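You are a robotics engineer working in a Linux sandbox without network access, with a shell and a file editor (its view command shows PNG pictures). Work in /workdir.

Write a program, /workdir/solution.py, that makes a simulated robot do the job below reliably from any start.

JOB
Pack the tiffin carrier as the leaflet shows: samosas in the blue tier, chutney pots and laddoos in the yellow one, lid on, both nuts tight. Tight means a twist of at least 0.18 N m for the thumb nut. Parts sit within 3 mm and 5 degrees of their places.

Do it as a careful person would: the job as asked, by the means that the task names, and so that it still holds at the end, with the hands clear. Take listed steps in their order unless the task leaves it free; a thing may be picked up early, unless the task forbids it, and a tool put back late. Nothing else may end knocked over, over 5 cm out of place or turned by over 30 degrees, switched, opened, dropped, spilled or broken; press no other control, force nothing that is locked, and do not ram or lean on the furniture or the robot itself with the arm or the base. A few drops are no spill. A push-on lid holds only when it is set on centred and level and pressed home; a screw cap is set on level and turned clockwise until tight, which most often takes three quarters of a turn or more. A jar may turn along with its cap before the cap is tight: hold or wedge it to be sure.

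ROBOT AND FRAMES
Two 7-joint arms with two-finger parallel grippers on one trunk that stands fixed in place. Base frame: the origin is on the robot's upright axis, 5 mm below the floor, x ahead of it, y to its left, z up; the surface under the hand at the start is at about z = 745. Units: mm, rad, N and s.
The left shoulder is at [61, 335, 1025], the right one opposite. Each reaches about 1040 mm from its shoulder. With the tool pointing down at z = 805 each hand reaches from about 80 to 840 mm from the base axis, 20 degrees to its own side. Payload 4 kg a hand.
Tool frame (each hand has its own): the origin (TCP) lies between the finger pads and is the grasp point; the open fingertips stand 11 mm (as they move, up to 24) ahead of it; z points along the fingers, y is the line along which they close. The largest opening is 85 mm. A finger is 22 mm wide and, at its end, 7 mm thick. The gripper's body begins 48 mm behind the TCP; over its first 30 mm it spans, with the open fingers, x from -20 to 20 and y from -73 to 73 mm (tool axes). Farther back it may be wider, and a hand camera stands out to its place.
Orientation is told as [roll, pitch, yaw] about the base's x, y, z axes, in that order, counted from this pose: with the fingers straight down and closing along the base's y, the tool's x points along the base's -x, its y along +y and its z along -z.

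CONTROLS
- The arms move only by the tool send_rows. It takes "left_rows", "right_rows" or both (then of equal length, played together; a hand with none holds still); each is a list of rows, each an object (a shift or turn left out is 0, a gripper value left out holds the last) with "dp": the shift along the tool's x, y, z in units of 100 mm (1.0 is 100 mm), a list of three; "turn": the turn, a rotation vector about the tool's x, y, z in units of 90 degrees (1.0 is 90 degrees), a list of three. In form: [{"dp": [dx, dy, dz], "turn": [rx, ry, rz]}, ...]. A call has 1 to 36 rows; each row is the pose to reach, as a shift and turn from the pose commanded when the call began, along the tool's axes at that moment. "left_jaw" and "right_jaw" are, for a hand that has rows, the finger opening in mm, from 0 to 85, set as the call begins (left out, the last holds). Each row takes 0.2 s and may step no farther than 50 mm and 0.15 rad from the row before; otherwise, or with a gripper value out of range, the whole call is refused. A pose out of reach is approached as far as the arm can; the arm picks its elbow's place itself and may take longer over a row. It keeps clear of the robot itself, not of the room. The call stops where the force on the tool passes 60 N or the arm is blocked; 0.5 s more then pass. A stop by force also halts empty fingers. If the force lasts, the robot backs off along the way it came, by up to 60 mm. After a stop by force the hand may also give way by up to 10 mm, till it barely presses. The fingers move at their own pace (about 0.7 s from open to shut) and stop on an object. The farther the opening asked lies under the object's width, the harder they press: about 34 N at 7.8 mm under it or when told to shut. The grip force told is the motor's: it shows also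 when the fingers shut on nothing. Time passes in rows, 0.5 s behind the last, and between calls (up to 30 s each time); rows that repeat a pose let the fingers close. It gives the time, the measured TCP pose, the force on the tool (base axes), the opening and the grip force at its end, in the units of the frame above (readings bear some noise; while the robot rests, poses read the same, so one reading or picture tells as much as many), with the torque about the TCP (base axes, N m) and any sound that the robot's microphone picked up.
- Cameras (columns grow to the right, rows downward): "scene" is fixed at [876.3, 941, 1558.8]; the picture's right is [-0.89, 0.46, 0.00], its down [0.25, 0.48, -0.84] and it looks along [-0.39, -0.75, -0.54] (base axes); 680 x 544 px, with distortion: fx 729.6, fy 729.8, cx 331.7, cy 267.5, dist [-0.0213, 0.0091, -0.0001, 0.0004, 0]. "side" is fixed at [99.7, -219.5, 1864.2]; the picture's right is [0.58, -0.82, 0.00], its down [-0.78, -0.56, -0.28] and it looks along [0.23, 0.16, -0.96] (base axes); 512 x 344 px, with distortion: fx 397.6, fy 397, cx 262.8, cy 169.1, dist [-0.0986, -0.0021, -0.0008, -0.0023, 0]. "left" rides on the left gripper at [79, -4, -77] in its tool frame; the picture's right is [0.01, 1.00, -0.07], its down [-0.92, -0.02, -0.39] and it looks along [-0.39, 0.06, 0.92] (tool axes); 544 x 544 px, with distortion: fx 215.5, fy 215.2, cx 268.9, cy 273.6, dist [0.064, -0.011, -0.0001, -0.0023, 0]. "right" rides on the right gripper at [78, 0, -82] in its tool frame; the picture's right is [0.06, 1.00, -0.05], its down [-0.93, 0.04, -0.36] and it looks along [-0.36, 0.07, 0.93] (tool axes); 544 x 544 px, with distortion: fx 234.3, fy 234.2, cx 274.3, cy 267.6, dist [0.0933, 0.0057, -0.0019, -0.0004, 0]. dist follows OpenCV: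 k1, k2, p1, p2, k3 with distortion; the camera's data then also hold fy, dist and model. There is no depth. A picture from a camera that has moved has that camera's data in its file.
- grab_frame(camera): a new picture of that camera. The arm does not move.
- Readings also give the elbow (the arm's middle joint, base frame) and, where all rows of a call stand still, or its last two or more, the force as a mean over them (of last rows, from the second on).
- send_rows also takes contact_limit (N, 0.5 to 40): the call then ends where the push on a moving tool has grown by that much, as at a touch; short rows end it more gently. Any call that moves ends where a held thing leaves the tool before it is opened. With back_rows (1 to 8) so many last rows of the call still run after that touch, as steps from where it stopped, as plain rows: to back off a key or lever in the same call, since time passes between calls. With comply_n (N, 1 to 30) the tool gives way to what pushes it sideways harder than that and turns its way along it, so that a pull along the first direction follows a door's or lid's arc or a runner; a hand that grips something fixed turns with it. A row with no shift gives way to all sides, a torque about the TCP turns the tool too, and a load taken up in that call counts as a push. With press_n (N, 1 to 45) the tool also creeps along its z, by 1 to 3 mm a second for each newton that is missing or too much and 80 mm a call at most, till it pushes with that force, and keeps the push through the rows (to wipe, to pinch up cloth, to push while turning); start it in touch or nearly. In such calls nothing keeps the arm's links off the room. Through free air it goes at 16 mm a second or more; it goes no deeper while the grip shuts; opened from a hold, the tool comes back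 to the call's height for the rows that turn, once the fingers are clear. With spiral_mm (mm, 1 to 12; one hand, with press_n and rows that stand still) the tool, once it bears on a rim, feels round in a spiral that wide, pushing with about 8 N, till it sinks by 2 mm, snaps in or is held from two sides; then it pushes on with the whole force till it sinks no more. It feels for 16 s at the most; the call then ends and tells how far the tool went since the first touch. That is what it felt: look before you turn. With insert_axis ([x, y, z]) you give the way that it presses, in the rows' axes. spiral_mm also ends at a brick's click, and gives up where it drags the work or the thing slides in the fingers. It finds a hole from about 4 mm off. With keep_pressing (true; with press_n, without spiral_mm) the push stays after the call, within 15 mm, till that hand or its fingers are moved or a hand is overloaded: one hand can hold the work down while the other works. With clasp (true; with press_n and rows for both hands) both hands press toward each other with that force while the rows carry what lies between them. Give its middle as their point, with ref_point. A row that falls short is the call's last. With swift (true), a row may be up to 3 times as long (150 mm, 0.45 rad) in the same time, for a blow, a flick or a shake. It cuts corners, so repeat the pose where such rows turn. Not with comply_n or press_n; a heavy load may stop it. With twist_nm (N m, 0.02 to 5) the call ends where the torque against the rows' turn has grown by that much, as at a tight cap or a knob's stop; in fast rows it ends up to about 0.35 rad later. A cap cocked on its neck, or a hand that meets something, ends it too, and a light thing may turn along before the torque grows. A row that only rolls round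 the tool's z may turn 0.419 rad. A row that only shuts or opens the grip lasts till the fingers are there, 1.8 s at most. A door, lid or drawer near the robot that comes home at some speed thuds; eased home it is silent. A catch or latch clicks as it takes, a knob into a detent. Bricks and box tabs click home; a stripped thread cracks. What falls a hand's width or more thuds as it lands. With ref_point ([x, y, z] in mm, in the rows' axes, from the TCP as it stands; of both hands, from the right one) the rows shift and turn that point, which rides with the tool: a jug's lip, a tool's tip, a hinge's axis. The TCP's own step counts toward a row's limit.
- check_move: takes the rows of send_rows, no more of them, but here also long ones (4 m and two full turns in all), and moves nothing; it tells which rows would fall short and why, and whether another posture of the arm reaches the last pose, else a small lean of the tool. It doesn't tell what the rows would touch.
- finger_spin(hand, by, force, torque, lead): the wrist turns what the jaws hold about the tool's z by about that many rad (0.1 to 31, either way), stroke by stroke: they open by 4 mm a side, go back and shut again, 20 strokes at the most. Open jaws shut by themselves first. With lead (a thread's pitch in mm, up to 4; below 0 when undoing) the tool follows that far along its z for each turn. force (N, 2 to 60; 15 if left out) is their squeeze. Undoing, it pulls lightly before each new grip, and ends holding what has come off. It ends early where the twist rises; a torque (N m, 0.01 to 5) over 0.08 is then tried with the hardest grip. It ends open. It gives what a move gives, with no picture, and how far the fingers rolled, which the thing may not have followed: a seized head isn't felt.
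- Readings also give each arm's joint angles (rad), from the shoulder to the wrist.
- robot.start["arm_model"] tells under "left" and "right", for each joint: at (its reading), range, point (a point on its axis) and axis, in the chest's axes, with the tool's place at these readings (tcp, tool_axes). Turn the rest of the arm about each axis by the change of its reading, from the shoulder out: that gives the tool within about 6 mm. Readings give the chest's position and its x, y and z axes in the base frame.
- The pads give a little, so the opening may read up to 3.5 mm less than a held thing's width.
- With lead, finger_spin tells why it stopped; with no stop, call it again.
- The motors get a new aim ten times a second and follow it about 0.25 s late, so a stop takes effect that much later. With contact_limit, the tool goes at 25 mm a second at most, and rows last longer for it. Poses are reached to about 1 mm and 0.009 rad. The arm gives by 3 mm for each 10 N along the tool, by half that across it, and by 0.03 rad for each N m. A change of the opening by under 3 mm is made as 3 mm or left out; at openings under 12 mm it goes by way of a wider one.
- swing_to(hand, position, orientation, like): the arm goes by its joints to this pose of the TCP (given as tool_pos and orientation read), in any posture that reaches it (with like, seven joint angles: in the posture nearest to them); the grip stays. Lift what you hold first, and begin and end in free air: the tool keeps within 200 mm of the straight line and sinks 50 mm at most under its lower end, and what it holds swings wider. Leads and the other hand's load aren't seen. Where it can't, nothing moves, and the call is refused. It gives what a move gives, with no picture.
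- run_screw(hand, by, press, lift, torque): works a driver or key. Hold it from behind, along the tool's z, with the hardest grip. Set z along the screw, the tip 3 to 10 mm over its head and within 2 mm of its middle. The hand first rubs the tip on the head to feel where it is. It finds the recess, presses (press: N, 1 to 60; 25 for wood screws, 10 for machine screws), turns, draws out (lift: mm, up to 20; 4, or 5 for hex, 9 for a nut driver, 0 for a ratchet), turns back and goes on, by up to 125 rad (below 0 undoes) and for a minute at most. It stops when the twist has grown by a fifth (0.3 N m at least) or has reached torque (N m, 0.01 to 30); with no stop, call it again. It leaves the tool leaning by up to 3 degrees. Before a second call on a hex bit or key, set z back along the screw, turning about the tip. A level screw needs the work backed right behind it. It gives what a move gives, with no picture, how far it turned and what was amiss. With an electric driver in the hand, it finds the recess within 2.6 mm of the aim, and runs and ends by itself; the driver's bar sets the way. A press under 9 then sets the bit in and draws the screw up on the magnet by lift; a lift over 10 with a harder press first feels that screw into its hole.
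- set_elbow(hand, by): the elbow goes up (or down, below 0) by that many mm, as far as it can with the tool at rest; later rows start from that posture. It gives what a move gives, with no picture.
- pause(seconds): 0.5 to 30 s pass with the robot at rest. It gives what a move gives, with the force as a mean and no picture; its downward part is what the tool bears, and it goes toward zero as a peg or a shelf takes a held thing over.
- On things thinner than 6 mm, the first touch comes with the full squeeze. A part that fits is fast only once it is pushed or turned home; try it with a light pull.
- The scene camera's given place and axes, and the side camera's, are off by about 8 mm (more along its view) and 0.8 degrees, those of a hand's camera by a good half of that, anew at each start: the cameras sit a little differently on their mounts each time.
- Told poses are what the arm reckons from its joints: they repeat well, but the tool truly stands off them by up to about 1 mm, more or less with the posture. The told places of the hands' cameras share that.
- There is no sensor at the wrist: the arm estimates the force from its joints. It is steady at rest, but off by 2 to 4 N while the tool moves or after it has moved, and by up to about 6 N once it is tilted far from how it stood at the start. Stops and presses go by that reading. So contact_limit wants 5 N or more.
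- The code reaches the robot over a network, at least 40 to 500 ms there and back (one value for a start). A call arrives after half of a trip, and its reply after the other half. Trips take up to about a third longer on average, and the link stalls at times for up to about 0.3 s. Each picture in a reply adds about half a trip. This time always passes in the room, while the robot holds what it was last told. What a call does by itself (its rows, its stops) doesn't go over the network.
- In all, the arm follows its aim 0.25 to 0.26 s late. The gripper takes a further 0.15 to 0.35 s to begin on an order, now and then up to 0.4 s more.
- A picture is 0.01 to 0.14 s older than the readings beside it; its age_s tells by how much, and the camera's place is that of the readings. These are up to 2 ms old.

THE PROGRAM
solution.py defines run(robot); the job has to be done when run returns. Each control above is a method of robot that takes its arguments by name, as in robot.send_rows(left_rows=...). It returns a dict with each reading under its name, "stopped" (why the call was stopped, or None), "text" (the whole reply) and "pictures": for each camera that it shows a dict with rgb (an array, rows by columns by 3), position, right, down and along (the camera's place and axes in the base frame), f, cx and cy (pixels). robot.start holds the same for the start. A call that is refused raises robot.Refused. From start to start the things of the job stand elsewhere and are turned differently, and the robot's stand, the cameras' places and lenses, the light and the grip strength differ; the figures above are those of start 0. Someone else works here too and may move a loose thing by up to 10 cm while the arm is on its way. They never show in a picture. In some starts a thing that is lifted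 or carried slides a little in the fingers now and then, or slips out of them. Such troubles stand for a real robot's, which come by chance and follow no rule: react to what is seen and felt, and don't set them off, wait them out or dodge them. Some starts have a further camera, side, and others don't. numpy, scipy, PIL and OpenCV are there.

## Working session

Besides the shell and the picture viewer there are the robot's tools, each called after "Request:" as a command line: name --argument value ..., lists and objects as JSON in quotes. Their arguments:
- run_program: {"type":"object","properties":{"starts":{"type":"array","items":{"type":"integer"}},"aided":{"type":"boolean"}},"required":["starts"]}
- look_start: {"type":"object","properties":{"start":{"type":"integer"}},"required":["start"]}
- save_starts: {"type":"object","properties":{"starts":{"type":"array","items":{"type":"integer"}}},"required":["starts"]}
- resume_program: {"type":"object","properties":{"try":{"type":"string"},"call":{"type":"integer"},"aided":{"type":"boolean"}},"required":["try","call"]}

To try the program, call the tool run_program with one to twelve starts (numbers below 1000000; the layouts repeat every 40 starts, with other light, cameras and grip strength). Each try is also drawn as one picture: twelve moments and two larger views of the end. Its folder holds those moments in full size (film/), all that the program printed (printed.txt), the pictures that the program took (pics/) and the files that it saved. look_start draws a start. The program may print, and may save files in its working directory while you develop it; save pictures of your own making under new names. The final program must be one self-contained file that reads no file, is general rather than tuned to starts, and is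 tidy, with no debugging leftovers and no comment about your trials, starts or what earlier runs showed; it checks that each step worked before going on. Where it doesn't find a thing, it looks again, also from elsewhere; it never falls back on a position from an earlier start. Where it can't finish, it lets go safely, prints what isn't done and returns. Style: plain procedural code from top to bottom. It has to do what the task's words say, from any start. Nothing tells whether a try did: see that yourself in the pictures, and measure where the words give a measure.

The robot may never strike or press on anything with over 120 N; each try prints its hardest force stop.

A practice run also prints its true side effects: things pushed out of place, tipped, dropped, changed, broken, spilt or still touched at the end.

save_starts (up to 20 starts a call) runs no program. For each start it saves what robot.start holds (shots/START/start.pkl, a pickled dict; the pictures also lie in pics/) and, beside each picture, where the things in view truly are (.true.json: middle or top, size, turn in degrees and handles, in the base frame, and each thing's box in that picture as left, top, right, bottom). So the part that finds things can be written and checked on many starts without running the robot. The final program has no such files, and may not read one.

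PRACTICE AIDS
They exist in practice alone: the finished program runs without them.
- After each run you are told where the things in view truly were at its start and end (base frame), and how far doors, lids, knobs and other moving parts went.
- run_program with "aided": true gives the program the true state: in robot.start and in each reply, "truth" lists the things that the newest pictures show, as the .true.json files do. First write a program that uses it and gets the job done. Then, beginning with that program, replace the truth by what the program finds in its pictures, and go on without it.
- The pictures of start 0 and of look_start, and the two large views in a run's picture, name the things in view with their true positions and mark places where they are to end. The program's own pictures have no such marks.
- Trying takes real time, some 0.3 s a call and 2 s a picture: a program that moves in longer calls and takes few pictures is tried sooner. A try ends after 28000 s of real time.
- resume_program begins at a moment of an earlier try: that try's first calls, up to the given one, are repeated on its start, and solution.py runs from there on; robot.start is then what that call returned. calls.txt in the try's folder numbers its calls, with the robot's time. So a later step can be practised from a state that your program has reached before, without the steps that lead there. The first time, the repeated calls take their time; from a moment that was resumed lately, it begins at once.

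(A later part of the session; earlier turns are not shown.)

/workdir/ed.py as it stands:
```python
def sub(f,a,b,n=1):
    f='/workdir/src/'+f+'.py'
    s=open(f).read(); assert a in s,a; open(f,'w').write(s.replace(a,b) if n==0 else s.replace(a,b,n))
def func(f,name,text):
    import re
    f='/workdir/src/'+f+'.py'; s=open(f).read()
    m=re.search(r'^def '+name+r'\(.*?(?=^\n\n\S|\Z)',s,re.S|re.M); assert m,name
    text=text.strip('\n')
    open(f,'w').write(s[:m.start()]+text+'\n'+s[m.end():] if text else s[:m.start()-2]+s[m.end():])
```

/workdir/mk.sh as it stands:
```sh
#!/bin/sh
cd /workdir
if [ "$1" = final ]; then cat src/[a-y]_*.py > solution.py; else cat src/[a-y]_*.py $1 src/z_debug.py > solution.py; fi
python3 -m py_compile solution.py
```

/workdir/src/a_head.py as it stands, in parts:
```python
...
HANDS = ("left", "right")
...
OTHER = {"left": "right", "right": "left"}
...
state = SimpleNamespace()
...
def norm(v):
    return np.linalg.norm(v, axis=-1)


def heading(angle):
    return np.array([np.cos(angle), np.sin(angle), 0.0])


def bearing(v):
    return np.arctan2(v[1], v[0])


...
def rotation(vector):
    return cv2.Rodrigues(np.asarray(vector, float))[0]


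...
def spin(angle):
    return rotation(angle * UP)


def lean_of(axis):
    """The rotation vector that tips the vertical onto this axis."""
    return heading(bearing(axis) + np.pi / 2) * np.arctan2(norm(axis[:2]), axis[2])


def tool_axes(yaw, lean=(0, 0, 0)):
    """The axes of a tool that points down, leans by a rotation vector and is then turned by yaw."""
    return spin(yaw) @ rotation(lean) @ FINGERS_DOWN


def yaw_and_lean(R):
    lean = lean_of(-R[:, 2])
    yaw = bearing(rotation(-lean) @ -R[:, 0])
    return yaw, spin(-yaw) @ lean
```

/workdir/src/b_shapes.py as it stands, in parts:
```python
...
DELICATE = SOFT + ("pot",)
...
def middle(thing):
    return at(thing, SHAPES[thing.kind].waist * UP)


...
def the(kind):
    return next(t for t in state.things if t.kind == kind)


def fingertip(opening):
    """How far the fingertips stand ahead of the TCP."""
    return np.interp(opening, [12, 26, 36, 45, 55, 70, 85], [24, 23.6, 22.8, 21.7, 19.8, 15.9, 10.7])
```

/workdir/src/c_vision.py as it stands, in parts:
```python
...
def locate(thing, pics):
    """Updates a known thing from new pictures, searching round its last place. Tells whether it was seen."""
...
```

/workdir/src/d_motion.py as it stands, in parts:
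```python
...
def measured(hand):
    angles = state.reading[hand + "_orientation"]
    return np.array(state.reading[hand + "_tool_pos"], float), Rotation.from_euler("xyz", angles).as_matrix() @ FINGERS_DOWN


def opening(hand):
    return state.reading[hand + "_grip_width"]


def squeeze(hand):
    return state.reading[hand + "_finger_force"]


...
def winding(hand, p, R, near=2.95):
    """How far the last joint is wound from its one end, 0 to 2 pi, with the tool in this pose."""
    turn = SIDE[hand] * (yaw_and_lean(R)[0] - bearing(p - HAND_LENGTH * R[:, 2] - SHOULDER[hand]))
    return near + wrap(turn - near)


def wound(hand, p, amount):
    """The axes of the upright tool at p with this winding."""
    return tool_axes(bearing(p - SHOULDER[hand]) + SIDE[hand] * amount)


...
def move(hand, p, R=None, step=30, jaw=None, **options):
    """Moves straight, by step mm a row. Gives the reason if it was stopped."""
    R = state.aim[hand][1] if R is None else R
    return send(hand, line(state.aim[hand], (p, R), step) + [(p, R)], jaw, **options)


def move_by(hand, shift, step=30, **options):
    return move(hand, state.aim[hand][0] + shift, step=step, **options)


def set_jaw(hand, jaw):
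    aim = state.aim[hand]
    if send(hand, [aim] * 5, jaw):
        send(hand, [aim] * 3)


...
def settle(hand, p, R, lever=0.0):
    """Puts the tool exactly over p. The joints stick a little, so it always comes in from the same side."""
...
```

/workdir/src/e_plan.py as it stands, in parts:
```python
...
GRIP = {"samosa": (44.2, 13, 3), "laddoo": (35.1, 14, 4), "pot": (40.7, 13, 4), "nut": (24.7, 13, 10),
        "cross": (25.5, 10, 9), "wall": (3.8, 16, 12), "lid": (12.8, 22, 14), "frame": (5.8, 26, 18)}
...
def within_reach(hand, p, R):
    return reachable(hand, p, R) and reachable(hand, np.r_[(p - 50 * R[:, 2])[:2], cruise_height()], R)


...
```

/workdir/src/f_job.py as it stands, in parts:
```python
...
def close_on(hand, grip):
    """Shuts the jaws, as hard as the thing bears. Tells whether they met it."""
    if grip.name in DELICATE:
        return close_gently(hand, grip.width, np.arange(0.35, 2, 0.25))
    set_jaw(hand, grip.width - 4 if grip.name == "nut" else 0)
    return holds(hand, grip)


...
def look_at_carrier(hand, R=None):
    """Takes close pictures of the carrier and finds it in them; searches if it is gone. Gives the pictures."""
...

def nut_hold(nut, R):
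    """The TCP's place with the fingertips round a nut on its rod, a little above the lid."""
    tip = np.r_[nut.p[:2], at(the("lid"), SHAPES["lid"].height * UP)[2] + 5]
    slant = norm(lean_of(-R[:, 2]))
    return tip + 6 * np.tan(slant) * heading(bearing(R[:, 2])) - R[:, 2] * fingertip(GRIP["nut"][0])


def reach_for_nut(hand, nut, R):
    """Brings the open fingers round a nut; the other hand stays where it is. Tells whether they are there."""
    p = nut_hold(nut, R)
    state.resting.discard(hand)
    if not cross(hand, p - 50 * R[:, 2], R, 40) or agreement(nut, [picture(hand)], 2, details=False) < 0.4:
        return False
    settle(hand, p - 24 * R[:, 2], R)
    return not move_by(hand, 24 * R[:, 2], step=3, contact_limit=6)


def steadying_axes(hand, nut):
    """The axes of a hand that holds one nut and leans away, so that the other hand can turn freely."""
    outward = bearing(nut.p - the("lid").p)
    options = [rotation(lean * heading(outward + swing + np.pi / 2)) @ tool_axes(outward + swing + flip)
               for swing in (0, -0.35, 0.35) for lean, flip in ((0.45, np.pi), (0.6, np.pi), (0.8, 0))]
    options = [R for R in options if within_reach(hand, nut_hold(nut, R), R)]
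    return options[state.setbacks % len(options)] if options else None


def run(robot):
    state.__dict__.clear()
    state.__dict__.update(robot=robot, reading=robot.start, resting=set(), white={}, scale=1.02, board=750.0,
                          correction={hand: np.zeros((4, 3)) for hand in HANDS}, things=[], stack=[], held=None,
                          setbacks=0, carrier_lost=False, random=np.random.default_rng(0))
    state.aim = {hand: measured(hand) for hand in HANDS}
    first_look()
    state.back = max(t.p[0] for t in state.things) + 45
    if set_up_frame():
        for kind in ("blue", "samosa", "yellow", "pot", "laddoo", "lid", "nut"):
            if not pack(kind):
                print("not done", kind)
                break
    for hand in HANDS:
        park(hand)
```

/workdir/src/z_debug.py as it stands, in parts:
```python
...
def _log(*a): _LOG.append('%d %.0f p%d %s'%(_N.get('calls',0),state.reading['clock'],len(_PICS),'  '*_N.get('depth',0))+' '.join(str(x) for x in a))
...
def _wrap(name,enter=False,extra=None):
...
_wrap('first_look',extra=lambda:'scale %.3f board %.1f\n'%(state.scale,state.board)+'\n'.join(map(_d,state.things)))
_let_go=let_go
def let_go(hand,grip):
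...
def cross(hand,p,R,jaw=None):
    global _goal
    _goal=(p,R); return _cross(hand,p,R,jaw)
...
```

```bash
cd /workdir && python3 - <<'E'
from ed import *
for n in ('nut_hold','reach_for_nut','steadying_axes'): func('f_job',n,'')
s=open('src/f_job.py').read()
i=s.index('def run(robot)')
open('src/f_job.py','w').write(s[:i].rstrip('\n')+'\n')
open('src/g_nuts.py','w').write('''

# ---------------------------------------------------------------- tightening the nuts

THREAD_PITCH = 1.0
TIGHT_TWIST = 0.33


def nut_hold(nut, R):
    """The TCP's place with the fingertips round a nut on its rod, a little above the lid."""
    tip = np.r_[nut.p[:2], middle(the("lid"))[2] + 5]
    slant = norm(lean_of(-R[:, 2]))
    return tip + 6 * np.tan(slant) * heading(bearing(R[:, 2])) - R[:, 2] * fingertip(GRIP["nut"][0])


def steadying_axes(hand, nut):
    """The axes of a hand that holds one nut and leans away, so that the other hand can turn freely; or None."""
    outward = bearing(nut.p - the("lid").p)
    options = [rotation(lean * heading(outward + swing + np.pi / 2)) @ tool_axes(outward + swing + flip)
               for swing in (0, -0.35, 0.35) for lean, flip in ((0.45, np.pi), (0.6, np.pi), (0.8, 0))]
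    options = [R for R in options if within_reach(hand, nut_hold(nut, R), R)]
    return options[state.setbacks % len(options)] if options else None


def take_nut(hand, nut, R):
    """Grips a nut on its rod while the other hand stays where it is. Tells whether it is held."""
    p = nut_hold(nut, R) - state.correction[hand][2]
    state.resting.discard(hand)
    if not cross(hand, p - 40 * R[:, 2], R, 40):
        return False
    settle(hand, p - 24 * R[:, 2], R)
    if move_by(hand, 24 * R[:, 2], step=3, contact_limit=6):
        return False
    return close_on(hand, SimpleNamespace(name="nut", width=GRIP["nut"][0] * state.scale))


def leave_nut(hand):
    if hand not in state.resting:
        set_jaw(hand, 40)
        move_by(hand, -40 * state.aim[hand][1][:, 2], step=8)


def spin_nut(hand, angle):
    """Turns the nut in the fingers on by up to this angle. Gives how far they turned and whether the twist was reached."""
    p = state.aim[hand][0]
    state.reading = state.robot.finger_spin(hand=hand, by=float(angle), force=25, torque=TIGHT_TWIST, lead=THREAD_PITCH)
    rolled, reached = state.reading["fingers rolled"], "torque asked" in state.reading["text"]
    state.aim[hand] = measured(hand)
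    move(hand, p, tool_axes(yaw_and_lean(state.aim[hand][1])[0]), jaw=38)
    return rolled, reached


def work_on_nut(hand, nuts, goal):
    """Turns a hand's nut till it has made goal turns or is tight. Tells whether both hands got their hold."""
    helper, nut = OTHER[hand], nuts[hand]
    R = steadying_axes(helper, nuts[helper])
    held = R is not None and take_nut(helper, nuts[helper], R) and take_nut(hand, nut, wound(hand, nut.p, 3.0))
    while held and nut.proofs < 3 and nut.turns < goal - 0.05:
        rolled, reached = spin_nut(hand, 0.8 if nut.proofs else 2 * np.pi * min(goal - nut.turns, 2))
        nut.turns += rolled / (2 * np.pi)
        nut.proofs = nut.proofs + 1 if reached else 0
        held = reached or not state.reading["stopped"]
    leave_nut(hand)
    leave_nut(helper)
    return held


def look_at_nuts(hand, nuts):
    """Finds the carrier and both nuts on it. Tells whether they were seen."""
    lid = the("lid")
    views = [tool_axes(bearing(lid.R[:, 0]) + side * np.pi / 2) for side in (-1, 1)]
    pics = look_at_carrier(hand, min(views, key=lambda R: abs(winding(hand, lid.p, R) - 3)))
    return all([locate(nut, pics) for nut in nuts.values()])


def tighten_nuts():
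    """Runs the nuts down by turns, since one alone would lever the lid up, and tightens them."""
    nuts = dict(zip(HANDS, sorted((t for t in state.things if t.kind == "nut"), key=lambda t: -t.p[1])))
    for nut in nuts.values():
        nut.turns, nut.proofs = 0.0, 0
    state.setbacks = 0
    for _ in range(14):
        hand = min(HANDS, key=lambda h: (nuts[h].proofs >= 3, nuts[h].turns))
        seen = look_at_nuts(OTHER[hand], nuts)
        if nuts[hand].proofs >= 3:
            return True
        other = nuts[OTHER[hand]]
        goal = nuts[hand].turns + 2 if other.proofs >= 3 else max(5.0, other.turns + 0.9)
        state.setbacks = 0 if seen and work_on_nut(hand, nuts, goal) else state.setbacks + 1
    return False


'''+s[i:].replace('''                break
''','''                break
        else:
            tighten_nuts()
'''))
s=open('src/z_debug.py').read()
s=s.replace("_let_go=let_go","""def _tr(*a):
    tr=_T['truth']; f=[q for q in tr if 'frame' in q['name']]
    if not f: return ''
    f=f[0]; Rf=spin(np.radians(f['yaw']))
    return 'TRUE %s y%s nuts%s %s'%(f['centre'][:2],f['yaw'],[(q['centre'][2],(q['yaw']-f['yaw'])%360) for q in sorted(tr,key=lambda q:-q['centre'][1]) if 'nut' in q['name'] and 'thumb' in q['name']],[q['foot_top_z'] for q in tr if q['name'] in ('yellow tier','tiffin lid')])
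def _spun(h,a):
    if 'truth' in state.robot.start: state.robot.grab_frame(camera=h)
    return _tr()
_wrap('spin_nut',extra=_spun); _wrap('work_on_nut'); _wrap('take_nut',extra=lambda h,n,R:'%.1f %.1f'%(opening(h),squeeze(h)))
_wrap('look_at_nuts',extra=lambda h,n:'gaps%s turns%s '%(np.array([t.p[2]-middle(the('lid'))[2] for t in n.values()]),np.array([t.turns for t in n.values()]))+_tr())
_let_go=let_go""")
open('src/z_debug.py','w').write(s)
E
grep -rn "fingers rolled" runs/0*/printed.txt | head -3; grep -n "keys" runs/00[1-6]*/printed.txt | head -3 | cut -c1-600
```

```text
runs/009_start0/printed.txt:5:fingers rolled: 6.301
runs/009_start0/printed.txt:6:strokes: 3 {'stopped': None, 'fingers rolled': 6.301, 'strokes': 3}
runs/009_start0/printed.txt:10:fingers rolled: 13.963
runs/005_start0/printed.txt:2:dict_keys(['stopped', 'text', 'taken', 'truth', 'pictures'])
```

```bash
cd /workdir && cat > x/nut4.py <<'E'

_pack=pack
def pack(kind): return True if kind in DELICATE else _pack(kind)
_sn=spin_nut
_C={'left':0,'right':0}
def spin_nut(hand,angle):
    global TIGHT_TWIST
    r=_sn(hand,angle); _C[hand]=_C[hand]+1 if r[1] else 0
    if _C[hand]==3:
        _log(_spun(hand,0))
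        for TIGHT_TWIST in (0.45,0.6):
            ok=_sn(hand,0.6)[1]; _log(_spun(hand,0))
            if not ok: break
        TIGHT_TWIST=0.33
    return r
E
./mk.sh x/nut4.py
```

```text
(no output)
```

Request:
run_program --starts '[0,2,3,5,8,10,13]' --aided true

```text
start 0: the program did not end by itself; ended at 10911 s after 7646 calls; force stops 0; side effects: tiffin nut is still touched; picture: runs/024_start0/film.png
truly, at the start (base frame, mm): tiffin frame middle [513.0, -122.0, 806.0], turned -82.0 degrees; blue tier middle [537.0, -426.0, 772.0], turned -41.0 degrees; yellow tier middle [366.0, -422.0, 772.0], turned 84.0 degrees; samosa middle [333.0, 4.0, 763.0], turned -77.0 degrees; samosa middle [344.0, -71.0, 763.0], turned -90.0 degrees; samosa middle [323.0, 114.0, 763.0], turned -137.0 degrees; samosa middle [339.0, -248.0, 763.0], turned -57.0 degrees; chutney pot middle [416.0, 216.0, 768.0], turned 120.0 degrees; laddoo middle [334.0, 292.0, 760.0], turned -80.0 degrees; chutney pot middle [316.0, 178.0, 768.0], turned -73.0 degrees; laddoo middle [611.0, -20.0, 768.0], turned 145.0 degrees; tiffin lid middle [548.0, 97.0, 772.0], turned -47.0 degrees; thumb nut middle [411.0, -9.0, 760.0], turned 142.0 degrees; thumb nut middle [371.0, -181.0, 760.0], turned -52.0 degrees; grey pastry board middle [461.0, -151.0, 749.0], turned -89.0 degrees; tiffin carrier leaflet middle [795.0, -168.0, 889.0], turned -90.0 degrees
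truly, at the end (base frame, mm): tiffin frame middle [538.0, -122.0, 806.0], turned -100.0 degrees; blue tier middle [537.0, -123.0, 780.0], turned -100.0 degrees; yellow tier middle [536.0, -122.0, 820.0], turned 80.0 degrees; samosa middle [334.0, 4.0, 763.0], turned -77.0 degrees; samosa middle [346.0, -71.0, 763.0], turned -91.0 degrees; samosa middle [325.0, 114.0, 763.0], turned -137.0 degrees; samosa middle [341.0, -248.0, 763.0], turned -57.0 degrees; chutney pot middle [418.0, 216.0, 768.0], turned 120.0 degrees; laddoo middle [334.0, 292.0, 760.0], turned -80.0 degrees; chutney pot middle [318.0, 178.0, 768.0], turned -73.0 degrees; laddoo middle [613.0, -21.0, 768.0], turned 145.0 degrees; tiffin lid middle [537.0, -122.0, 859.0], turned -100.0 degrees; thumb nut middle [523.0, -207.0, 852.0], turned -7.0 degrees; thumb nut middle [552.0, -38.0, 852.0], turned 108.0 degrees; grey pastry board middle [463.0, -151.0, 749.0], turned -89.0 degrees; tiffin carrier leaflet middle [795.0, -168.0, 889.0], turned -90.0 degrees

start 2: the program ran to its end; ended at 1125 s after 354 calls; force stops 0; side effects: none; picture: runs/024_start2/film.png
truly, at the start (base frame, mm): tiffin frame middle [555.0, -103.0, 794.0], turned -95.0 degrees; blue tier middle [599.0, 239.0, 761.0], turned -109.0 degrees; yellow tier middle [584.0, -441.0, 761.0], turned 33.0 degrees; samosa middle [415.0, 59.0, 752.0], turned 168.0 degrees; samosa middle [430.0, -44.0, 752.0], turned -15.0 degrees; samosa middle [388.0, -141.0, 752.0], turned 13.0 degrees; samosa middle [405.0, -240.0, 752.0], turned -170.0 degrees; chutney pot middle [525.0, 65.0, 757.0], turned -158.0 degrees; laddoo middle [596.0, 58.0, 757.0], turned -153.0 degrees; chutney pot middle [392.0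, 243.0, 757.0], turned -88.0 degrees; laddoo middle [449.0, 317.0, 750.0], turned -165.0 degrees; tiffin lid middle [360.0, -409.0, 761.0], turned -111.0 degrees; thumb nut middle [374.0, 120.0, 748.0], turned 138.0 degrees; thumb nut middle [629.0, -166.0, 748.0], turned 99.0 degrees; grey pastry board middle [479.0, -118.0, 737.0], turned -91.0 degrees
truly, at the end (base frame, mm): tiffin frame middle [544.0, -88.0, 794.0], turned -97.0 degrees; blue tier middle [545.0, -88.0, 769.0], turned -97.0 degrees; yellow tier middle [544.0, -88.0, 809.0], turned 83.0 degrees; samosa middle [415.0, 59.0, 752.0], turned 168.0 degrees; samosa middle [430.0, -44.0, 752.0], turned -15.0 degrees; samosa middle [388.0, -141.0, 752.0], turned 13.0 degrees; samosa middle [405.0, -240.0, 752.0], turned -170.0 degrees; chutney pot middle [525.0, 65.0, 757.0], turned -158.0 degrees; laddoo middle [596.0, 58.0, 757.0], turned -153.0 degrees; chutney pot middle [392.0, 243.0, 757.0], turned -88.0 degrees; laddoo middle [449.0, 317.0, 750.0], turned -165.0 degrees; tiffin lid middle [544.0, -87.0, 848.0], turned -97.0 degrees; thumb nut middle [533.0, -174.0, 841.0], turned 151.0 degrees; thumb nut middle [554.0, -2.0, 842.0], turned 129.0 degrees; grey pastry board middle [479.0, -118.0, 737.0], turned -91.0 degrees
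cpu 28 {'set_down': 1, 'settle': 16, 'locate!': 1}

start 3: the program did not end by itself; ended at 9635 s after 6368 calls; force stops 0; side effects: tiffin nut is still touched; picture: runs/024_start3/film.png
truly, at the start (base frame, mm): tiffin frame middle [524.0, -133.0, 811.0], turned -93.0 degrees; blue tier middle [531.0, -395.0, 777.0], turned 58.0 degrees; yellow tier middle [361.0, -394.0, 777.0], turned 88.0 degrees; samosa middle [663.0, -64.0, 767.0], turned -83.0 degrees; samosa middle [399.0, -98.0, 767.0], turned 158.0 degrees; samosa middle [348.0, -218.0, 767.0], turned -109.0 degrees; samosa middle [653.0, -249.0, 761.0], turned 1.0 degrees; chutney pot middle [358.0, 120.0, 773.0], turned -138.0 degrees; laddoo middle [421.0, 14.0, 773.0], turned 110.0 degrees; chutney pot middle [418.0, 264.0, 773.0], turned -171.0 degrees; laddoo middle [448.0, 164.0, 773.0], turned 95.0 degrees; tiffin lid middle [568.0, 116.0, 777.0], turned 140.0 degrees; thumb nut middle [567.0, -1.0, 764.0], turned -66.0 degrees; thumb nut middle [635.0, -156.0, 764.0], turned 144.0 degrees; grey pastry board middle [474.0, -118.0, 753.0], turned -95.0 degrees; tiffin carrier leaflet middle [831.0, -109.0, 878.0], turned -90.0 degrees
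truly, at the end (base frame, mm): tiffin frame middle [498.0, -114.0, 811.0], turned -107.0 degrees; blue tier middle [498.0, -113.0, 785.0], turned 73.0 degrees; yellow tier middle [498.0, -113.0, 826.0], turned 73.0 degrees; samosa middle [661.0, -66.0, 767.0], turned -83.0 degrees; samosa middle [395.0, -98.0, 767.0], turned 167.0 degrees; samosa middle [346.0, -219.0, 767.0], turned -109.0 degrees; samosa middle [656.0, -252.0, 759.0], turned 17.0 degrees; chutney pot middle [357.0, 119.0, 773.0], turned -138.0 degrees; laddoo middle [420.0, 13.0, 773.0], turned 110.0 degrees; chutney pot middle [417.0, 263.0, 773.0], turned -171.0 degrees; laddoo middle [446.0, 163.0, 773.0], turned 95.0 degrees; tiffin lid middle [498.0, -113.0, 866.0], turned 73.0 degrees; thumb nut middle [472.0, -198.0, 859.0], turned -110.0 degrees; thumb nut middle [524.0, -30.0, 859.0], turned 134.0 degrees; grey pastry board middle [472.0, -119.0, 753.0], turned -95.0 degrees; tiffin carrier leaflet middle [831.0, -109.0, 878.0], turned -90.0 degrees

start 5: the program ran to its end; ended at 1054 s after 328 calls; force stops 0; side effects: none; picture: runs/024_start5/film.png
truly, at the start (base frame, mm): tiffin frame middle [591.0, -16.0, 803.0], turned 170.0 degrees; blue tier middle [380.0, -284.0, 769.0], turned 122.0 degrees; yellow tier middle [569.0, -322.0, 769.0], turned 35.0 degrees; samosa middle [334.0, 91.0, 759.0], turned 107.0 degrees; samosa middle [401.0, 27.0, 759.0], turned -177.0 degrees; samosa middle [412.0, -86.0, 759.0], turned 35.0 degrees; samosa middle [364.0, -146.0, 759.0], turned -59.0 degrees; chutney pot middle [321.0, 164.0, 764.0], turned 17.0 degrees; laddoo middle [403.0, 367.0, 756.0], turned -150.0 degrees; chutney pot middle [353.0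, 247.0, 764.0], turned -11.0 degrees; laddoo middle [304.0, 346.0, 758.0], turned 33.0 degrees; tiffin lid middle [529.0, 146.0, 768.0], turned -107.0 degrees; thumb nut middle [597.0, -175.0, 756.0], turned 30.0 degrees; thumb nut middle [526.0, -199.0, 756.0], turned 44.0 degrees; grey pastry board middle [454.0, -39.0, 744.0], turned -89.0 degrees; tiffin carrier leaflet middle [793.0, -40.0, 864.0], turned -91.0 degrees
truly, at the end (base frame, mm): tiffin frame middle [568.0, -19.0, 803.0], turned -121.0 degrees; blue tier middle [568.0, -18.0, 777.0], turned 59.0 degrees; yellow tier middle [567.0, -19.0, 818.0], turned 59.0 degrees; samosa middle [334.0, 91.0, 759.0], turned 107.0 degrees; samosa middle [401.0, 27.0, 759.0], turned -177.0 degrees; samosa middle [412.0, -86.0, 759.0], turned 35.0 degrees; samosa middle [363.0, -146.0, 759.0], turned -59.0 degrees; chutney pot middle [321.0, 164.0, 764.0], turned 17.0 degrees; laddoo middle [403.0, 367.0, 756.0], turned -150.0 degrees; chutney pot middle [353.0, 247.0, 764.0], turned -11.0 degrees; laddoo middle [304.0, 347.0, 756.0], turned 33.0 degrees; tiffin lid middle [568.0, -20.0, 859.0], turned -121.0 degrees; thumb nut middle [614.0, 58.0, 852.0], turned -13.0 degrees; thumb nut middle [521.0, -95.0, 852.0], turned 117.0 degrees
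cpu 25 {'set_down': 1, 'settle': 13, 'fit_in_hand!': 1}

start 8: the program ran to its end; ended at 1014 s after 301 calls; force stops 0; side effects: none; picture: runs/024_start8/film.png
truly, at the start (base frame, mm): tiffin frame middle [445.0, -94.0, 791.0], turned -94.0 degrees; blue tier middle [531.0, -449.0, 758.0], turned 97.0 degrees; yellow tier middle [525.0, 193.0, 758.0], turned 176.0 degrees; samosa middle [340.0, 261.0, 749.0], turned -9.0 degrees; samosa middle [303.0, -59.0, 749.0], turned -128.0 degrees; samosa middle [538.0, -273.0, 749.0], turned -109.0 degrees; samosa middle [333.0, -219.0, 749.0], turned -151.0 degrees; chutney pot middle [286.0, 100.0, 754.0], turned 66.0 degrees; laddoo middle [372.0, 203.0, 754.0], turned 174.0 degrees; chutney pot middle [307.0, 190.0, 754.0], turned 165.0 degrees; laddoo middle [570.0, -49.0, 754.0], turned -105.0 degrees; tiffin lid middle [299.0, -378.0, 758.0], turned 149.0 degrees; thumb nut middle [420.0, -233.0, 746.0], turned 106.0 degrees; thumb nut middle [557.0, -186.0, 746.0], turned -110.0 degrees; grey pastry board middle [402.0, -117.0, 735.0], turned -93.0 degrees; tiffin carrier leaflet middle [771.0, -63.0, 869.0], turned -84.0 degrees
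truly, at the end (base frame, mm): tiffin frame middle [443.0, -93.0, 791.0], turned -94.0 degrees; blue tier middle [444.0, -92.0, 766.0], turned 86.0 degrees; yellow tier middle [443.0, -94.0, 805.0], turned 86.0 degrees; samosa middle [340.0, 261.0, 749.0], turned -9.0 degrees; samosa middle [304.0, -59.0, 749.0], turned -128.0 degrees; samosa middle [538.0, -273.0, 749.0], turned -109.0 degrees; samosa middle [333.0, -219.0, 749.0], turned -151.0 degrees; chutney pot middle [286.0, 100.0, 754.0], turned 66.0 degrees; laddoo middle [372.0, 203.0, 754.0], turned 174.0 degrees; chutney pot middle [307.0, 190.0, 754.0], turned 165.0 degrees; laddoo middle [570.0, -49.0, 754.0], turned -105.0 degrees; tiffin lid middle [444.0, -92.0, 843.0], turned -94.0 degrees; thumb nut middle [450.0, -9.0, 837.0], turned -89.0 degrees; thumb nut middle [437.0, -177.0, 837.0], turned 24.0 degrees; grey pastry board middle [402.0, -117.0, 735.0], turned -93.0 degrees
cpu 29 {'settle': 15}

start 10: the program ran to its end; ended at 831 s after 518 calls; force stops 0; side effects: none; picture: runs/024_start10/film.png
truly, at the start (base frame, mm): tiffin frame middle [729.0, -93.0, 808.0], turned -97.0 degrees; blue tier middle [584.0, -344.0, 773.0], turned 15.0 degrees; yellow tier middle [830.0, -414.0, 773.0], turned 163.0 degrees; samosa middle [640.0, 76.0, 763.0], turned 164.0 degrees; samosa middle [593.0, -16.0, 763.0], turned -159.0 degrees; samosa middle [804.0, -295.0, 763.0], turned -153.0 degrees; samosa middle [566.0, -189.0, 763.0], turned 91.0 degrees; chutney pot middle [688.0, 312.0, 765.0], turned 63.0 degrees; laddoo middle [699.0, 162.0, 769.0], turned 64.0 degrees; chutney pot middle [638.0, 194.0, 769.0], turned -136.0 degrees; laddoo middle [644.0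, 140.0, 769.0], turned -113.0 degrees; tiffin lid middle [814.0, 154.0, 773.0], turned -137.0 degrees; thumb nut middle [567.0, 192.0, 760.0], turned -173.0 degrees; thumb nut middle [755.0, -211.0, 760.0], turned 11.0 degrees; grey pastry board middle [695.0, -83.0, 748.0], turned -96.0 degrees
truly, at the end (base frame, mm): tiffin frame middle [606.0, -8.0, 808.0], turned -98.0 degrees; blue tier middle [606.0, -7.0, 781.0], turned 83.0 degrees; yellow tier middle [606.0, -7.0, 823.0], turned -98.0 degrees; samosa middle [579.0, 143.0, 763.0], turned 29.0 degrees; samosa middle [672.0, -249.0, 763.0], turned 111.0 degrees; samosa middle [804.0, -295.0, 763.0], turned -153.0 degrees; samosa middle [566.0, -189.0, 763.0], turned 91.0 degrees; chutney pot middle [688.0, 312.0, 765.0], turned 63.0 degrees; laddoo middle [699.0, 162.0, 769.0], turned 64.0 degrees; chutney pot middle [638.0, 194.0, 769.0], turned -136.0 degrees; laddoo middle [644.0, 140.0, 769.0], turned -113.0 degrees; tiffin lid middle [606.0, -7.0, 864.0], turned -98.0 degrees; thumb nut middle [594.0, -97.0, 863.0], turned 147.0 degrees; thumb nut middle [686.0, -135.0, 760.0], turned 105.0 degrees
not done nut
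cpu 30 {'set_down': 18, 'settle': 4, 'pick_up!': 2, 'locate!': 1, 'pack!': 1}

start 13: the program ran to its end; ended at 942 s after 298 calls; force stops 0; side effects: none; picture: runs/024_start13/film.png
truly, at the start (base frame, mm): tiffin frame middle [489.0, -157.0, 804.0], turned -93.0 degrees; blue tier middle [561.0, 82.0, 771.0], turned -66.0 degrees; yellow tier middle [561.0, -506.0, 771.0], turned 173.0 degrees; samosa middle [341.0, -48.0, 761.0], turned -149.0 degrees; samosa middle [315.0, -120.0, 761.0], turned 77.0 degrees; samosa middle [632.0, -99.0, 761.0], turned -112.0 degrees; samosa middle [339.0, -293.0, 761.0], turned -113.0 degrees; chutney pot middle [345.0, 43.0, 766.0], turned -168.0 degrees; laddoo middle [446.0, 37.0, 766.0], turned 121.0 degrees; chutney pot middle [462.0, 232.0, 762.0], turned 136.0 degrees; laddoo middle [302.0, 205.0, 766.0], turned -151.0 degrees; tiffin lid middle [369.0, -431.0, 770.0], turned 103.0 degrees; thumb nut middle [383.0, 178.0, 758.0], turned -65.0 degrees; thumb nut middle [617.0, -273.0, 758.0], turned 152.0 degrees; grey pastry board middle [460.0, -171.0, 747.0], turned -90.0 degrees; tiffin carrier leaflet middle [803.0, -158.0, 874.0], turned -86.0 degrees
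truly, at the end (base frame, mm): tiffin frame middle [492.0, -154.0, 804.0], turned -97.0 degrees; blue tier middle [492.0, -155.0, 778.0], turned -97.0 degrees; yellow tier middle [492.0, -154.0, 818.0], turned -97.0 degrees; samosa middle [341.0, -48.0, 761.0], turned -149.0 degrees; samosa middle [315.0, -120.0, 761.0], turned 77.0 degrees; samosa middle [632.0, -99.0, 761.0], turned -112.0 degrees; samosa middle [340.0, -293.0, 761.0], turned -113.0 degrees; chutney pot middle [345.0, 43.0, 766.0], turned -168.0 degrees; laddoo middle [446.0, 38.0, 766.0], turned 121.0 degrees; chutney pot middle [462.0, 233.0, 762.0], turned 135.0 degrees; laddoo middle [302.0, 205.0, 766.0], turned -151.0 degrees; tiffin lid middle [492.0, -154.0, 858.0], turned 83.0 degrees; thumb nut middle [481.0, -240.0, 851.0], turned -109.0 degrees; thumb nut middle [503.0, -69.0, 851.0], turned -23.0 degrees; grey pastry board middle [460.0, -171.0, 747.0], turned -90.0 degrees
cpu 25 {'settle': 13}
```

```bash
cd /workdir; ls runs/024_start0 | tr '\n' ' '; grep finger_spin runs/024_start0/calls.txt | awk '{printf "%s:%s ",$1,$2}' | cut -c1-700; echo; tail -n 8 runs/024_start0/calls.txt; cat > nl.sh <<'E'
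#!/bin/sh
awk '/>tighten_nuts/{f=1} f' runs/$1*/log.txt | grep -vE 'settle|contact_limit|locate|_jaw|work_on_nut.*True' | sed -e "s/'hand': '[a-z]*', //; s/'force': [0-9]*, //; s/, 'lead': [0-9.]*//; s/\.0\([],) ]\)/\1/g; s/  */ /g; s/^\([0-9]*\) [0-9]* p[0-9]* /\1 /; s/stopped: the twist.*/REACHED/; s/fingers rolled:/r/; s/strokes:/s/; s/spin_nut.*TRUE/   /; s/nut\[.*P E/E/" | cut -c1-${2:-170}
E
chmod +x nl.sh; ./nl.sh 024_start2
```

```text
calls.txt film film.png pics printed.txt solution.py state_128.pkl state_176.pkl state_38.pkl state_69.pkl state_97.pkl 191:365.4 194:426.9 197:460.7 218:558.0 221:619.7 224:674.6 227:688.2 230:704.5 233:718.2 236:734.1 239:747.3 242:755.7 245:791.4 269:853.3 272:869.6 275:883.6 278:899.9 281:927.2 284:931.5 287:935.3 290:939.6 293:943.9 296:948.2 299:952.1 302:955.9 305:960.2 308:964.0 311:967.8 314:971.6 317:975.9 320:980.2 323:984.5 326:988.9 329:993.2 332:997.0 335:1001.3 338:1005.6 341:1009.4 344:1013.2 347:1017.0 350:1021.3 353:1025.6 356:1029.5 359:1033.8 362:1038.1 365:1042.4 368:1046.7 371:1051.0 374:1054.8 377:1058.7 380:1063.0 383:1067.4 386:1070.9 389:1074.7 392:1079.0 395:1082.8 398:1086.7 401:1090.5 404:1095.0 407:1099.3 410:1103.1 413:1107.4 416:1111.7 419:1116.0 422:1119.8 425:1123.7 428:1128.

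7639 10899.9 s grab_frame
7640 10902.6 s finger_spin
7641 10903.6 s send_rows
7642 10903.7 s grab_frame
7643 10906.4 s finger_spin
7644 10907.9 s send_rows
7645 10908.0 s grab_frame
7646 10910.7 s finger_spin
198 >tighten_nuts
202 look_at_nuts right {'left': namespace(kind='nut', p=array([551.5, -2.7, 840.8]), R=array = True gaps[7.5 7.6] turns[0. 0.] TRUE [543, -88] y-95 nuts[(848, 190), (848,
206 take_nut right E[ 0.2 -0.3 -0. 0. 0. ] = True 25.2 39.0
211 take_nut left E[ 0.5 -0.7 -0.1 0. 0. ] = True 24.9 38.2
212 . l {'by': 12.6, 'torque': 0.33} [551.5, -2.3, 860.7] F [-0.2, 0.1, -0.5] T -0.2 w 36 0.1 r 12.566 s 5
214     [543, -88] y-95 nuts[(846, 188), (848, 187)] [[789, 829], [828, 868]]
215 . l {'by': 12.6, 'torque': 0.33} [552.4, -2.2, 860.4] F [-1.4, 0.2, -0.4] T 0 w 36 0.1 r 12.566 s 5
217     [544, -88] y-96 nuts[(844, 188), (848, 188)] [[789, 829], [828, 868]]
218 . l {'by': 6.3, 'torque': 0.33} [550.8, -1.8, 859.9] F [0.3, 0.3, -1.9] T 0.02 w 36 0 r 6.283 s 3
220     [543, -88] y-95 nuts[(843, 187), (848, 188)] [[789, 829], [828, 868]]
229 look_at_nuts left {'left': namespace(kind='nut', p=array([551.3, -2.9, 837.3]), R=array = True gaps[3.5 6.9] turns[5. 0.] TRUE [543, -88] y-95 nuts[(843, 187), (848, 
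234 take_nut left E[ 0.3 -0.9 1.3 0. 0. ] = True 25.2 41.7
239 take_nut right E[ 0.9 -0.5 -0.3 0. 0. ] = True 25.2 44.2
240 . r {'by': 12.6, 'torque': 0.33} [534.7, -174.2, 861.1] F [2.8, 0.2, -0.3] T 0.02 w 37.5 0.1 r 12.566 s 5
242     [543, -88] y-95 nuts[(843, 187), (846, 188)] [[789, 829], [828, 868]]
243 . r {'by': 12.6, 'torque': 0.33} [534.1, -174.1, 860.4] F [1.8, -0.2, -0.5] T -0.13 w 37.5 0.1 r 12.566 s 5
245     [542, -88] y-96 nuts[(843, 189), (844, 190)] [[789, 829], [828, 868]]
246 . r {'by': 11.9, 'torque': 0.33} [535.3, -174, 861.1] F [1.7, 0.7, -0.2] T -0.04 w 37.5 0.1 r 11.938 s 5
248     [543, -88] y-95 nuts[(843, 188), (843, 225)] [[789, 829], [828, 868]]
257 look_at_nuts right {'left': namespace(kind='nut', p=array([551.1, -2.2, 836.2]), R=array = True gaps[2.7 2.2] turns[5. 5.9] TRUE [543, -88] y-95 nuts[(843, 188), (843
263 take_nut right E[ 0.2 0.4 -0.2 0. 0. ] = True 24.9 38.5
268 take_nut left E[ 0.1 -0.2 0.2 0. 0. ] = True 24.9 37.1
269 . l {'by': 11.3, 'torque': 0.33} [552.4, -1.8, 860.6] F [-0.1, -0.6, -1.7] T 0.03 w 36.3 0 r 11.31 s 5
271     [543, -88] y-96 nuts[(842, 261), (843, 226)] [[789, 829], [828, 868]]
280 look_at_nuts left {'left': namespace(kind='nut', p=array([552.7, -2.6, 835.2]), R=array = True gaps[1.4 1.8] turns[6.8 5.9] TRUE [543, -88] y-96 nuts[(842, 261), (843
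284 take_nut left E[ 0.7 -0.6 0.3 0. 0. ] = True 25.2 42.8
292 take_nut right E[ 0.4 0.1 -0.4 0. 0. ] = True 24.9 44.0
293 . r {'by': 11.3, 'torque': 0.33} [533.7, -174.3, 862.4] F [2.4, 0.2, 2.3] T -0.01 w 36.9 0 r 10.612 s 6 REACHED
295     [543, -88] y-96 nuts[(842, 260), (841, 292)] [[788, 829], [827, 868]]
296 . r {'by': 0.8, 'torque': 0.33} [534.2, -173.8, 863.6] F [2, 0.3, 1.1] T -0.05 w 38.1 0.1 r 0.017 s 2 REACHED
298     [543, -88] y-96 nuts[(842, 260), (841, 285)] [[788, 829], [827, 868]]
299 . r {'by': 0.8, 'torque': 0.33} [535.1, -174.8, 863.6] F [1.7, 1.8, -0.7] T 0.04 w 38.1 0 r 0.017 s 2 REACHED
301 TRUE [543, -88] y-96 nuts[(842, 260), (841, 282)] [[788, 829], [827, 868]]
302 . r {'by': 0.6, 'torque': 0.45} [533.9, -173.1, 864.2] F [2.7, 2, 1.7] T 0.06 w 38.1 0 r 0.017 s 2 REACHED
304 TRUE [543, -88] y-96 nuts[(842, 260), (841, 270)] [[788, 829], [827, 868]]
305 . r {'by': 0.6, 'torque': 0.6} [533.4, -172.6, 863.4] F [2.1, -1.6, -0.5] T 0.02 w 38.1 0 r 0.244 s 2 REACHED
307 TRUE [543, -88] y-96 nuts[(842, 260), (841, 247)] [[788, 830], [827, 868]]
308     [543, -88] y-96 nuts[(842, 260), (841, 247)] [[788, 830], [827, 868]]
317 look_at_nuts right {'left': namespace(kind='nut', p=array([552.5, -2.5, 834.9]), R=array = True gaps[1.5 0.3] turns[6.8 7.6] TRUE [543, -88] y-96 nuts[(842, 260), (84
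323 take_nut right E[ 0.4 0.5 -0.3 0. 0. ] = True 25.2 50.6
327 take_nut left E[ 0.5 -0.5 -0.1 0. 0. ] = True 25.5 50.7
328 . l {'by': 12.6, 'torque': 0.33} [552.5, -2, 862.4] F [0, -1.9, -1.9] T -0.02 w 38.1 0.1 r 0.017 s 2 REACHED
330     [543, -88] y-96 nuts[(842, 256), (841, 247)] [[788, 830], [827, 868]]
331 . l {'by': 0.8, 'torque': 0.33} [552.6, -1.8, 861.2] F [-0.6, -0.1, -1.5] T -0.12 w 38.1 0 r 0.017 s 2 REACHED
333     [543, -88] y-96 nuts[(842, 252), (841, 247)] [[788, 830], [827, 868]]
334 . l {'by': 0.8, 'torque': 0.33} [553.6, -2.1, 862.2] F [-0.7, 0.3, -2.4] T 0.01 w 37.5 0 r 0.017 s 2 REACHED
336 TRUE [543, -88] y-97 nuts[(842, 251), (841, 248)] [[788, 830], [827, 868]]
337 . l {'by': 0.6, 'torque': 0.45} [553.2, -1.6, 862.8] F [-1.3, 0.4, -1.4] T -0.17 w 37.5 0.1 r 0.017 s 2 REACHED
339 TRUE [543, -88] y-97 nuts[(842, 244), (841, 248)] [[788, 830], [827, 868]]
340 . l {'by': 0.6, 'torque': 0.6} [554.4, -0.8, 862.3] F [1.6, -0.1, -1.3] T -0.01 w 37.5 0.1 r 0.017 s 2 REACHED
342 TRUE [544, -88] y-97 nuts[(842, 226), (841, 248)] [[788, 829], [827, 868]]
343     [544, -88] y-97 nuts[(842, 226), (841, 248)] [[788, 829], [827, 868]]
352 look_at_nuts right {'left': namespace(kind='nut', p=array([554.6, -2.6, 834. ]), R=array = True gaps[0.8 0.5] turns[6.8 7.6] TRUE [544, -88] y-97 nuts[(842, 226), (84
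352 tighten_nuts = True 
```

```bash
cd /workdir && sed -i 's/s\/nut\\\[.\*P E\/E\//s\/nut\\[.*P E\/E\/; s\/look_at_nuts.*= True\/look\//' nl.sh; for s in 5 8 13; do echo == $s; ./nl.sh 024_start$s 150 | awk '/REACHED/{f=1} f' | grep -v take_nut | sed -e 's/F \[[^]]*\] T [-0-9.]* w [0-9.]* [0-9.]*//; s/TRUE//' | cut -d' ' -f2- | awk '/^\. /{printf "%s",$0; next} 1'; done
```

```text
== 5
. l {'by': 11.3, 'torque': 0.33} [612.1, 59.5, 872.3]  r 6.336 s 5 REACHED    [569, -20] y-119 nuts[(852, 127), (852, 242)] [[797, 839], [838, 879]]
. l {'by': 0.8, 'torque': 0.33} [612.6, 58.5, 873.6]  r 0.035 s 2 REACHED    [569, -20] y-119 nuts[(852, 123), (852, 242)] [[797, 839], [838, 879]]
. l {'by': 0.8, 'torque': 0.33} [612.7, 59.5, 873.7]  r 0.017 s 2 REACHED [570, -20] y-119 nuts[(852, 119), (852, 242)] [[797, 839], [838, 879]]
. l {'by': 0.6, 'torque': 0.45} [613.5, 58.8, 873.9]  r 0.593 s 1 [570, -20] y-119 nuts[(852, 108), (852, 242)] [[797, 839], [838, 879]]
    [570, -20] y-119 nuts[(852, 108), (852, 242)] [[797, 839], [838, 879]]
look gaps[-0.2 1.4] turns[6. 5.9]  [570, -20] y-119 nuts[(852, 109), (852, 242)] [[797, 839], [838, 879]]
. r {'by': 12.6, 'torque': 0.33} [527, -98, 873]  r 0.297 s 2 REACHED    [569, -20] y-119 nuts[(852, 108), (852, 242)] [[797, 839], [838, 879]]
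. r {'by': 0.8, 'torque': 0.33} [526.4, -97.2, 873]  r 0.035 s 2 REACHED    [569, -20] y-120 nuts[(852, 109), (852, 239)] [[797, 839], [838, 879]]
. r {'by': 0.8, 'torque': 0.33} [526.2, -97, 873.5]  r 0 s 2 REACHED [569, -20] y-120 nuts[(852, 108), (852, 239)] [[797, 839], [838, 879]]
. r {'by': 0.6, 'torque': 0.45} [526.8, -97.6, 873.6]  r 0.593 s 1 [568, -19] y-121 nuts[(852, 108), (852, 238)] [[797, 839], [838, 879]]
    [568, -19] y-121 nuts[(852, 108), (852, 238)] [[797, 839], [838, 879]]
look gaps[0.3 0.8] turns[6. 6.]  [568, -19] y-121 nuts[(852, 108), (852, 238)] [[797, 839], [838, 879]]
tighten_nuts = True 
== 8
. r {'by': 11.9, 'torque': 0.33} [438.2, -176.3, 857.7]  r 10.35 s 6 REACHED    [443, -93] y-93 nuts[(837, 239), (837, 136)] [[785, 825], [824, 863]]
. r {'by': 0.8, 'torque': 0.33} [439.4, -177.8, 857.7]  r 0.017 s 2 REACHED    [443, -93] y-94 nuts[(837, 240), (837, 131)] [[785, 825], [824, 863]]
. r {'by': 0.8, 'torque': 0.33} [438.5, -177.3, 857.2]  r 0.017 s 2 REACHED [443, -93] y-94 nuts[(837, 240), (837, 128)] [[785, 825], [824, 863]]
. r {'by': 0.6, 'torque': 0.45} [438.6, -177.2, 857.4]  r 0.017 s 2 REACHED [443, -93] y-93 nuts[(837, 239), (837, 124)] [[785, 825], [824, 863]]
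. r {'by': 0.6, 'torque': 0.6} [437.3, -177.7, 857.6]  r 0.017 s 2 REACHED [443, -93] y-94 nuts[(837, 240), (837, 117)] [[785, 825], [824, 863]]
    [443, -93] y-94 nuts[(837, 240), (837, 117)] [[785, 825], [824, 863]]
look gaps[1.2 0.6] turns[5. 5.7]  [443, -93] y-94 nuts[(837, 240), (837, 117)] [[785, 825], [824, 863]]
. l {'by': 12.6, 'torque': 0.33} [449.4, -7.8, 858.2]  r 3.526 s 4 REACHED    [443, -93] y-94 nuts[(837, 23), (837, 117)] [[785, 824], [824, 862]]
. l {'by': 0.8, 'torque': 0.33} [448.3, -7.9, 858.7]  r 0.017 s 2 REACHED    [443, -93] y-94 nuts[(837, 18), (837, 118)] [[785, 824], [824, 862]]
. l {'by': 0.8, 'torque': 0.33} [449.6, -7.8, 859]  r 0.017 s 2 REACHED [443, -93] y-94 nuts[(837, 12), (837, 118)] [[785, 824], [824, 862]]
. l {'by': 0.6, 'torque': 0.45} [448.6, -8, 859.4]  r 0.017 s 2 REACHED [443, -93] y-94 nuts[(837, 11), (837, 118)] [[785, 824], [824, 862]]
. l {'by': 0.6, 'torque': 0.6} [450.1, -6.6, 858.5]  r 0.157 s 2 REACHED [443, -93] y-94 nuts[(837, 5), (837, 118)] [[785, 824], [824, 862]]
    [443, -93] y-94 nuts[(837, 5), (837, 118)] [[785, 824], [824, 862]]
look gaps[0.9 1. ] turns[5.6 5.7]  [443, -93] y-94 nuts[(837, 5), (837, 118)] [[785, 824], [824, 862]]
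tighten_nuts = True 
== 13
. l {'by': 11.3, 'torque': 0.33} [496.7, -68.4, 873]  r 2.496 s 3 REACHED    [489, -155] y-95 nuts[(851, 106), (851, 15)] [[798, 838], [838, 877]]
. l {'by': 0.8, 'torque': 0.33} [496.7, -68.3, 873.7]  r 0.017 s 2 REACHED    [489, -155] y-95 nuts[(851, 109), (851, 15)] [[798, 838], [838, 877]]
. l {'by': 0.8, 'torque': 0.33} [496.7, -68.3, 872.6]  r 0.122 s 2 REACHED [490, -155] y-95 nuts[(851, 105), (851, 15)] [[798, 838], [838, 877]]
. l {'by': 0.6, 'torque': 0.45} [497.5, -68.1, 873.5]  r 0.314 s 2 REACHED [490, -155] y-96 nuts[(851, 87), (851, 16)] [[798, 838], [838, 877]]
. l {'by': 0.6, 'torque': 0.6} [498.1, -69.7, 873.9]  r 0.593 s 1 [492, -156] y-97 nuts[(851, 72), (851, 17)] [[798, 838], [838, 877]]
    [492, -156] y-97 nuts[(851, 72), (851, 17)] [[798, 838], [838, 877]]
look gaps[1. 1.1] turns[5.4 5.9]  [492, -156] y-97 nuts[(851, 72), (851, 17)] [[798, 838], [838, 877]]
. r {'by': 12.6, 'torque': 0.33} [483.5, -242.1, 871.7]  r 0 s 2 REACHED    [493, -155] y-96 nuts[(851, 72), (851, 11)] [[798, 838], [838, 877]]
. r {'by': 0.8, 'torque': 0.33} [483.2, -242, 872.2]  r 0.017 s 2 REACHED    [493, -155] y-96 nuts[(851, 73), (851, 9)] [[798, 838], [838, 877]]
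. r {'by': 0.8, 'torque': 0.33} [484.3, -242.3, 871.2]  r 0.017 s 2 REACHED [493, -155] y-96 nuts[(851, 73), (851, 7)] [[798, 838], [838, 877]]
. r {'by': 0.6, 'torque': 0.45} [482.2, -241.5, 871.1]  r 0.017 s 2 REACHED [493, -155] y-96 nuts[(851, 74), (851, 2)] [[798, 838], [838, 877]]
. r {'by': 0.6, 'torque': 0.6} [482.4, -241.5, 872.2]  r 0.105 s 2 REACHED [492, -154] y-97 nuts[(851, 74), (851, 348)] [[798, 838], [838, 877]]
    [492, -154] y-97 nuts[(851, 74), (851, 348)] [[798, 838], [838, 877]]
look gaps[0.7 0.3] turns[5.4 5.9]  [492, -154] y-97 nuts[(851, 74), (851, 348)] [[798, 838], [838, 877]]
tighten_nuts = True 
```

```bash
cd /workdir && ls runs/024_start0/pics | grep png | sort -n | sed -n 62,84p | tr '\n' ' '; echo; grep finger_spin runs/024_start3/calls.txt | awk '{printf "%s:%s ",$1,$2}' | cut -c1-400; cat runs/024_start0/printed.txt | head -5; du -sh runs/024_start0 runs/024_start3
```

```text
231_left.png 235_left.png 242_left.png 244_left.png 258_right.png 262_right.png 266_right.png 269_right.png 272_right.png 276_right.png 279_right.png 282_right.png 286_right.png 289_right.png 297_right.png 299_right.png 315_left.png 318_left.png 321_left.png 325_left.png 328_left.png 331_left.png 334_left.png 
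230:454.2 233:515.6 236:549.8 261:655.0 264:718.2 267:779.4 288:873.6 311:970.5 314:987.0 317:1005.8 320:1015.2 323:1031.5 348:1097.0 351:1105.5 354:1118.9 357:1132.8 360:1147.1 363:1155.4 386:1214.1 389:1227.7 392:1236.0 395:1254.4 398:1258.9 401:1262.8 404:1267.0 407:1271.4 410:1275.4 413:1279.8 416:1284.3 419:1288.3 422:1292.2 425:1296.7 428:1301.2 431:1305.9 434:1310.1 437:1314.0 440:1318.0 44
1.1G	runs/024_start0
795M	runs/024_start3
```

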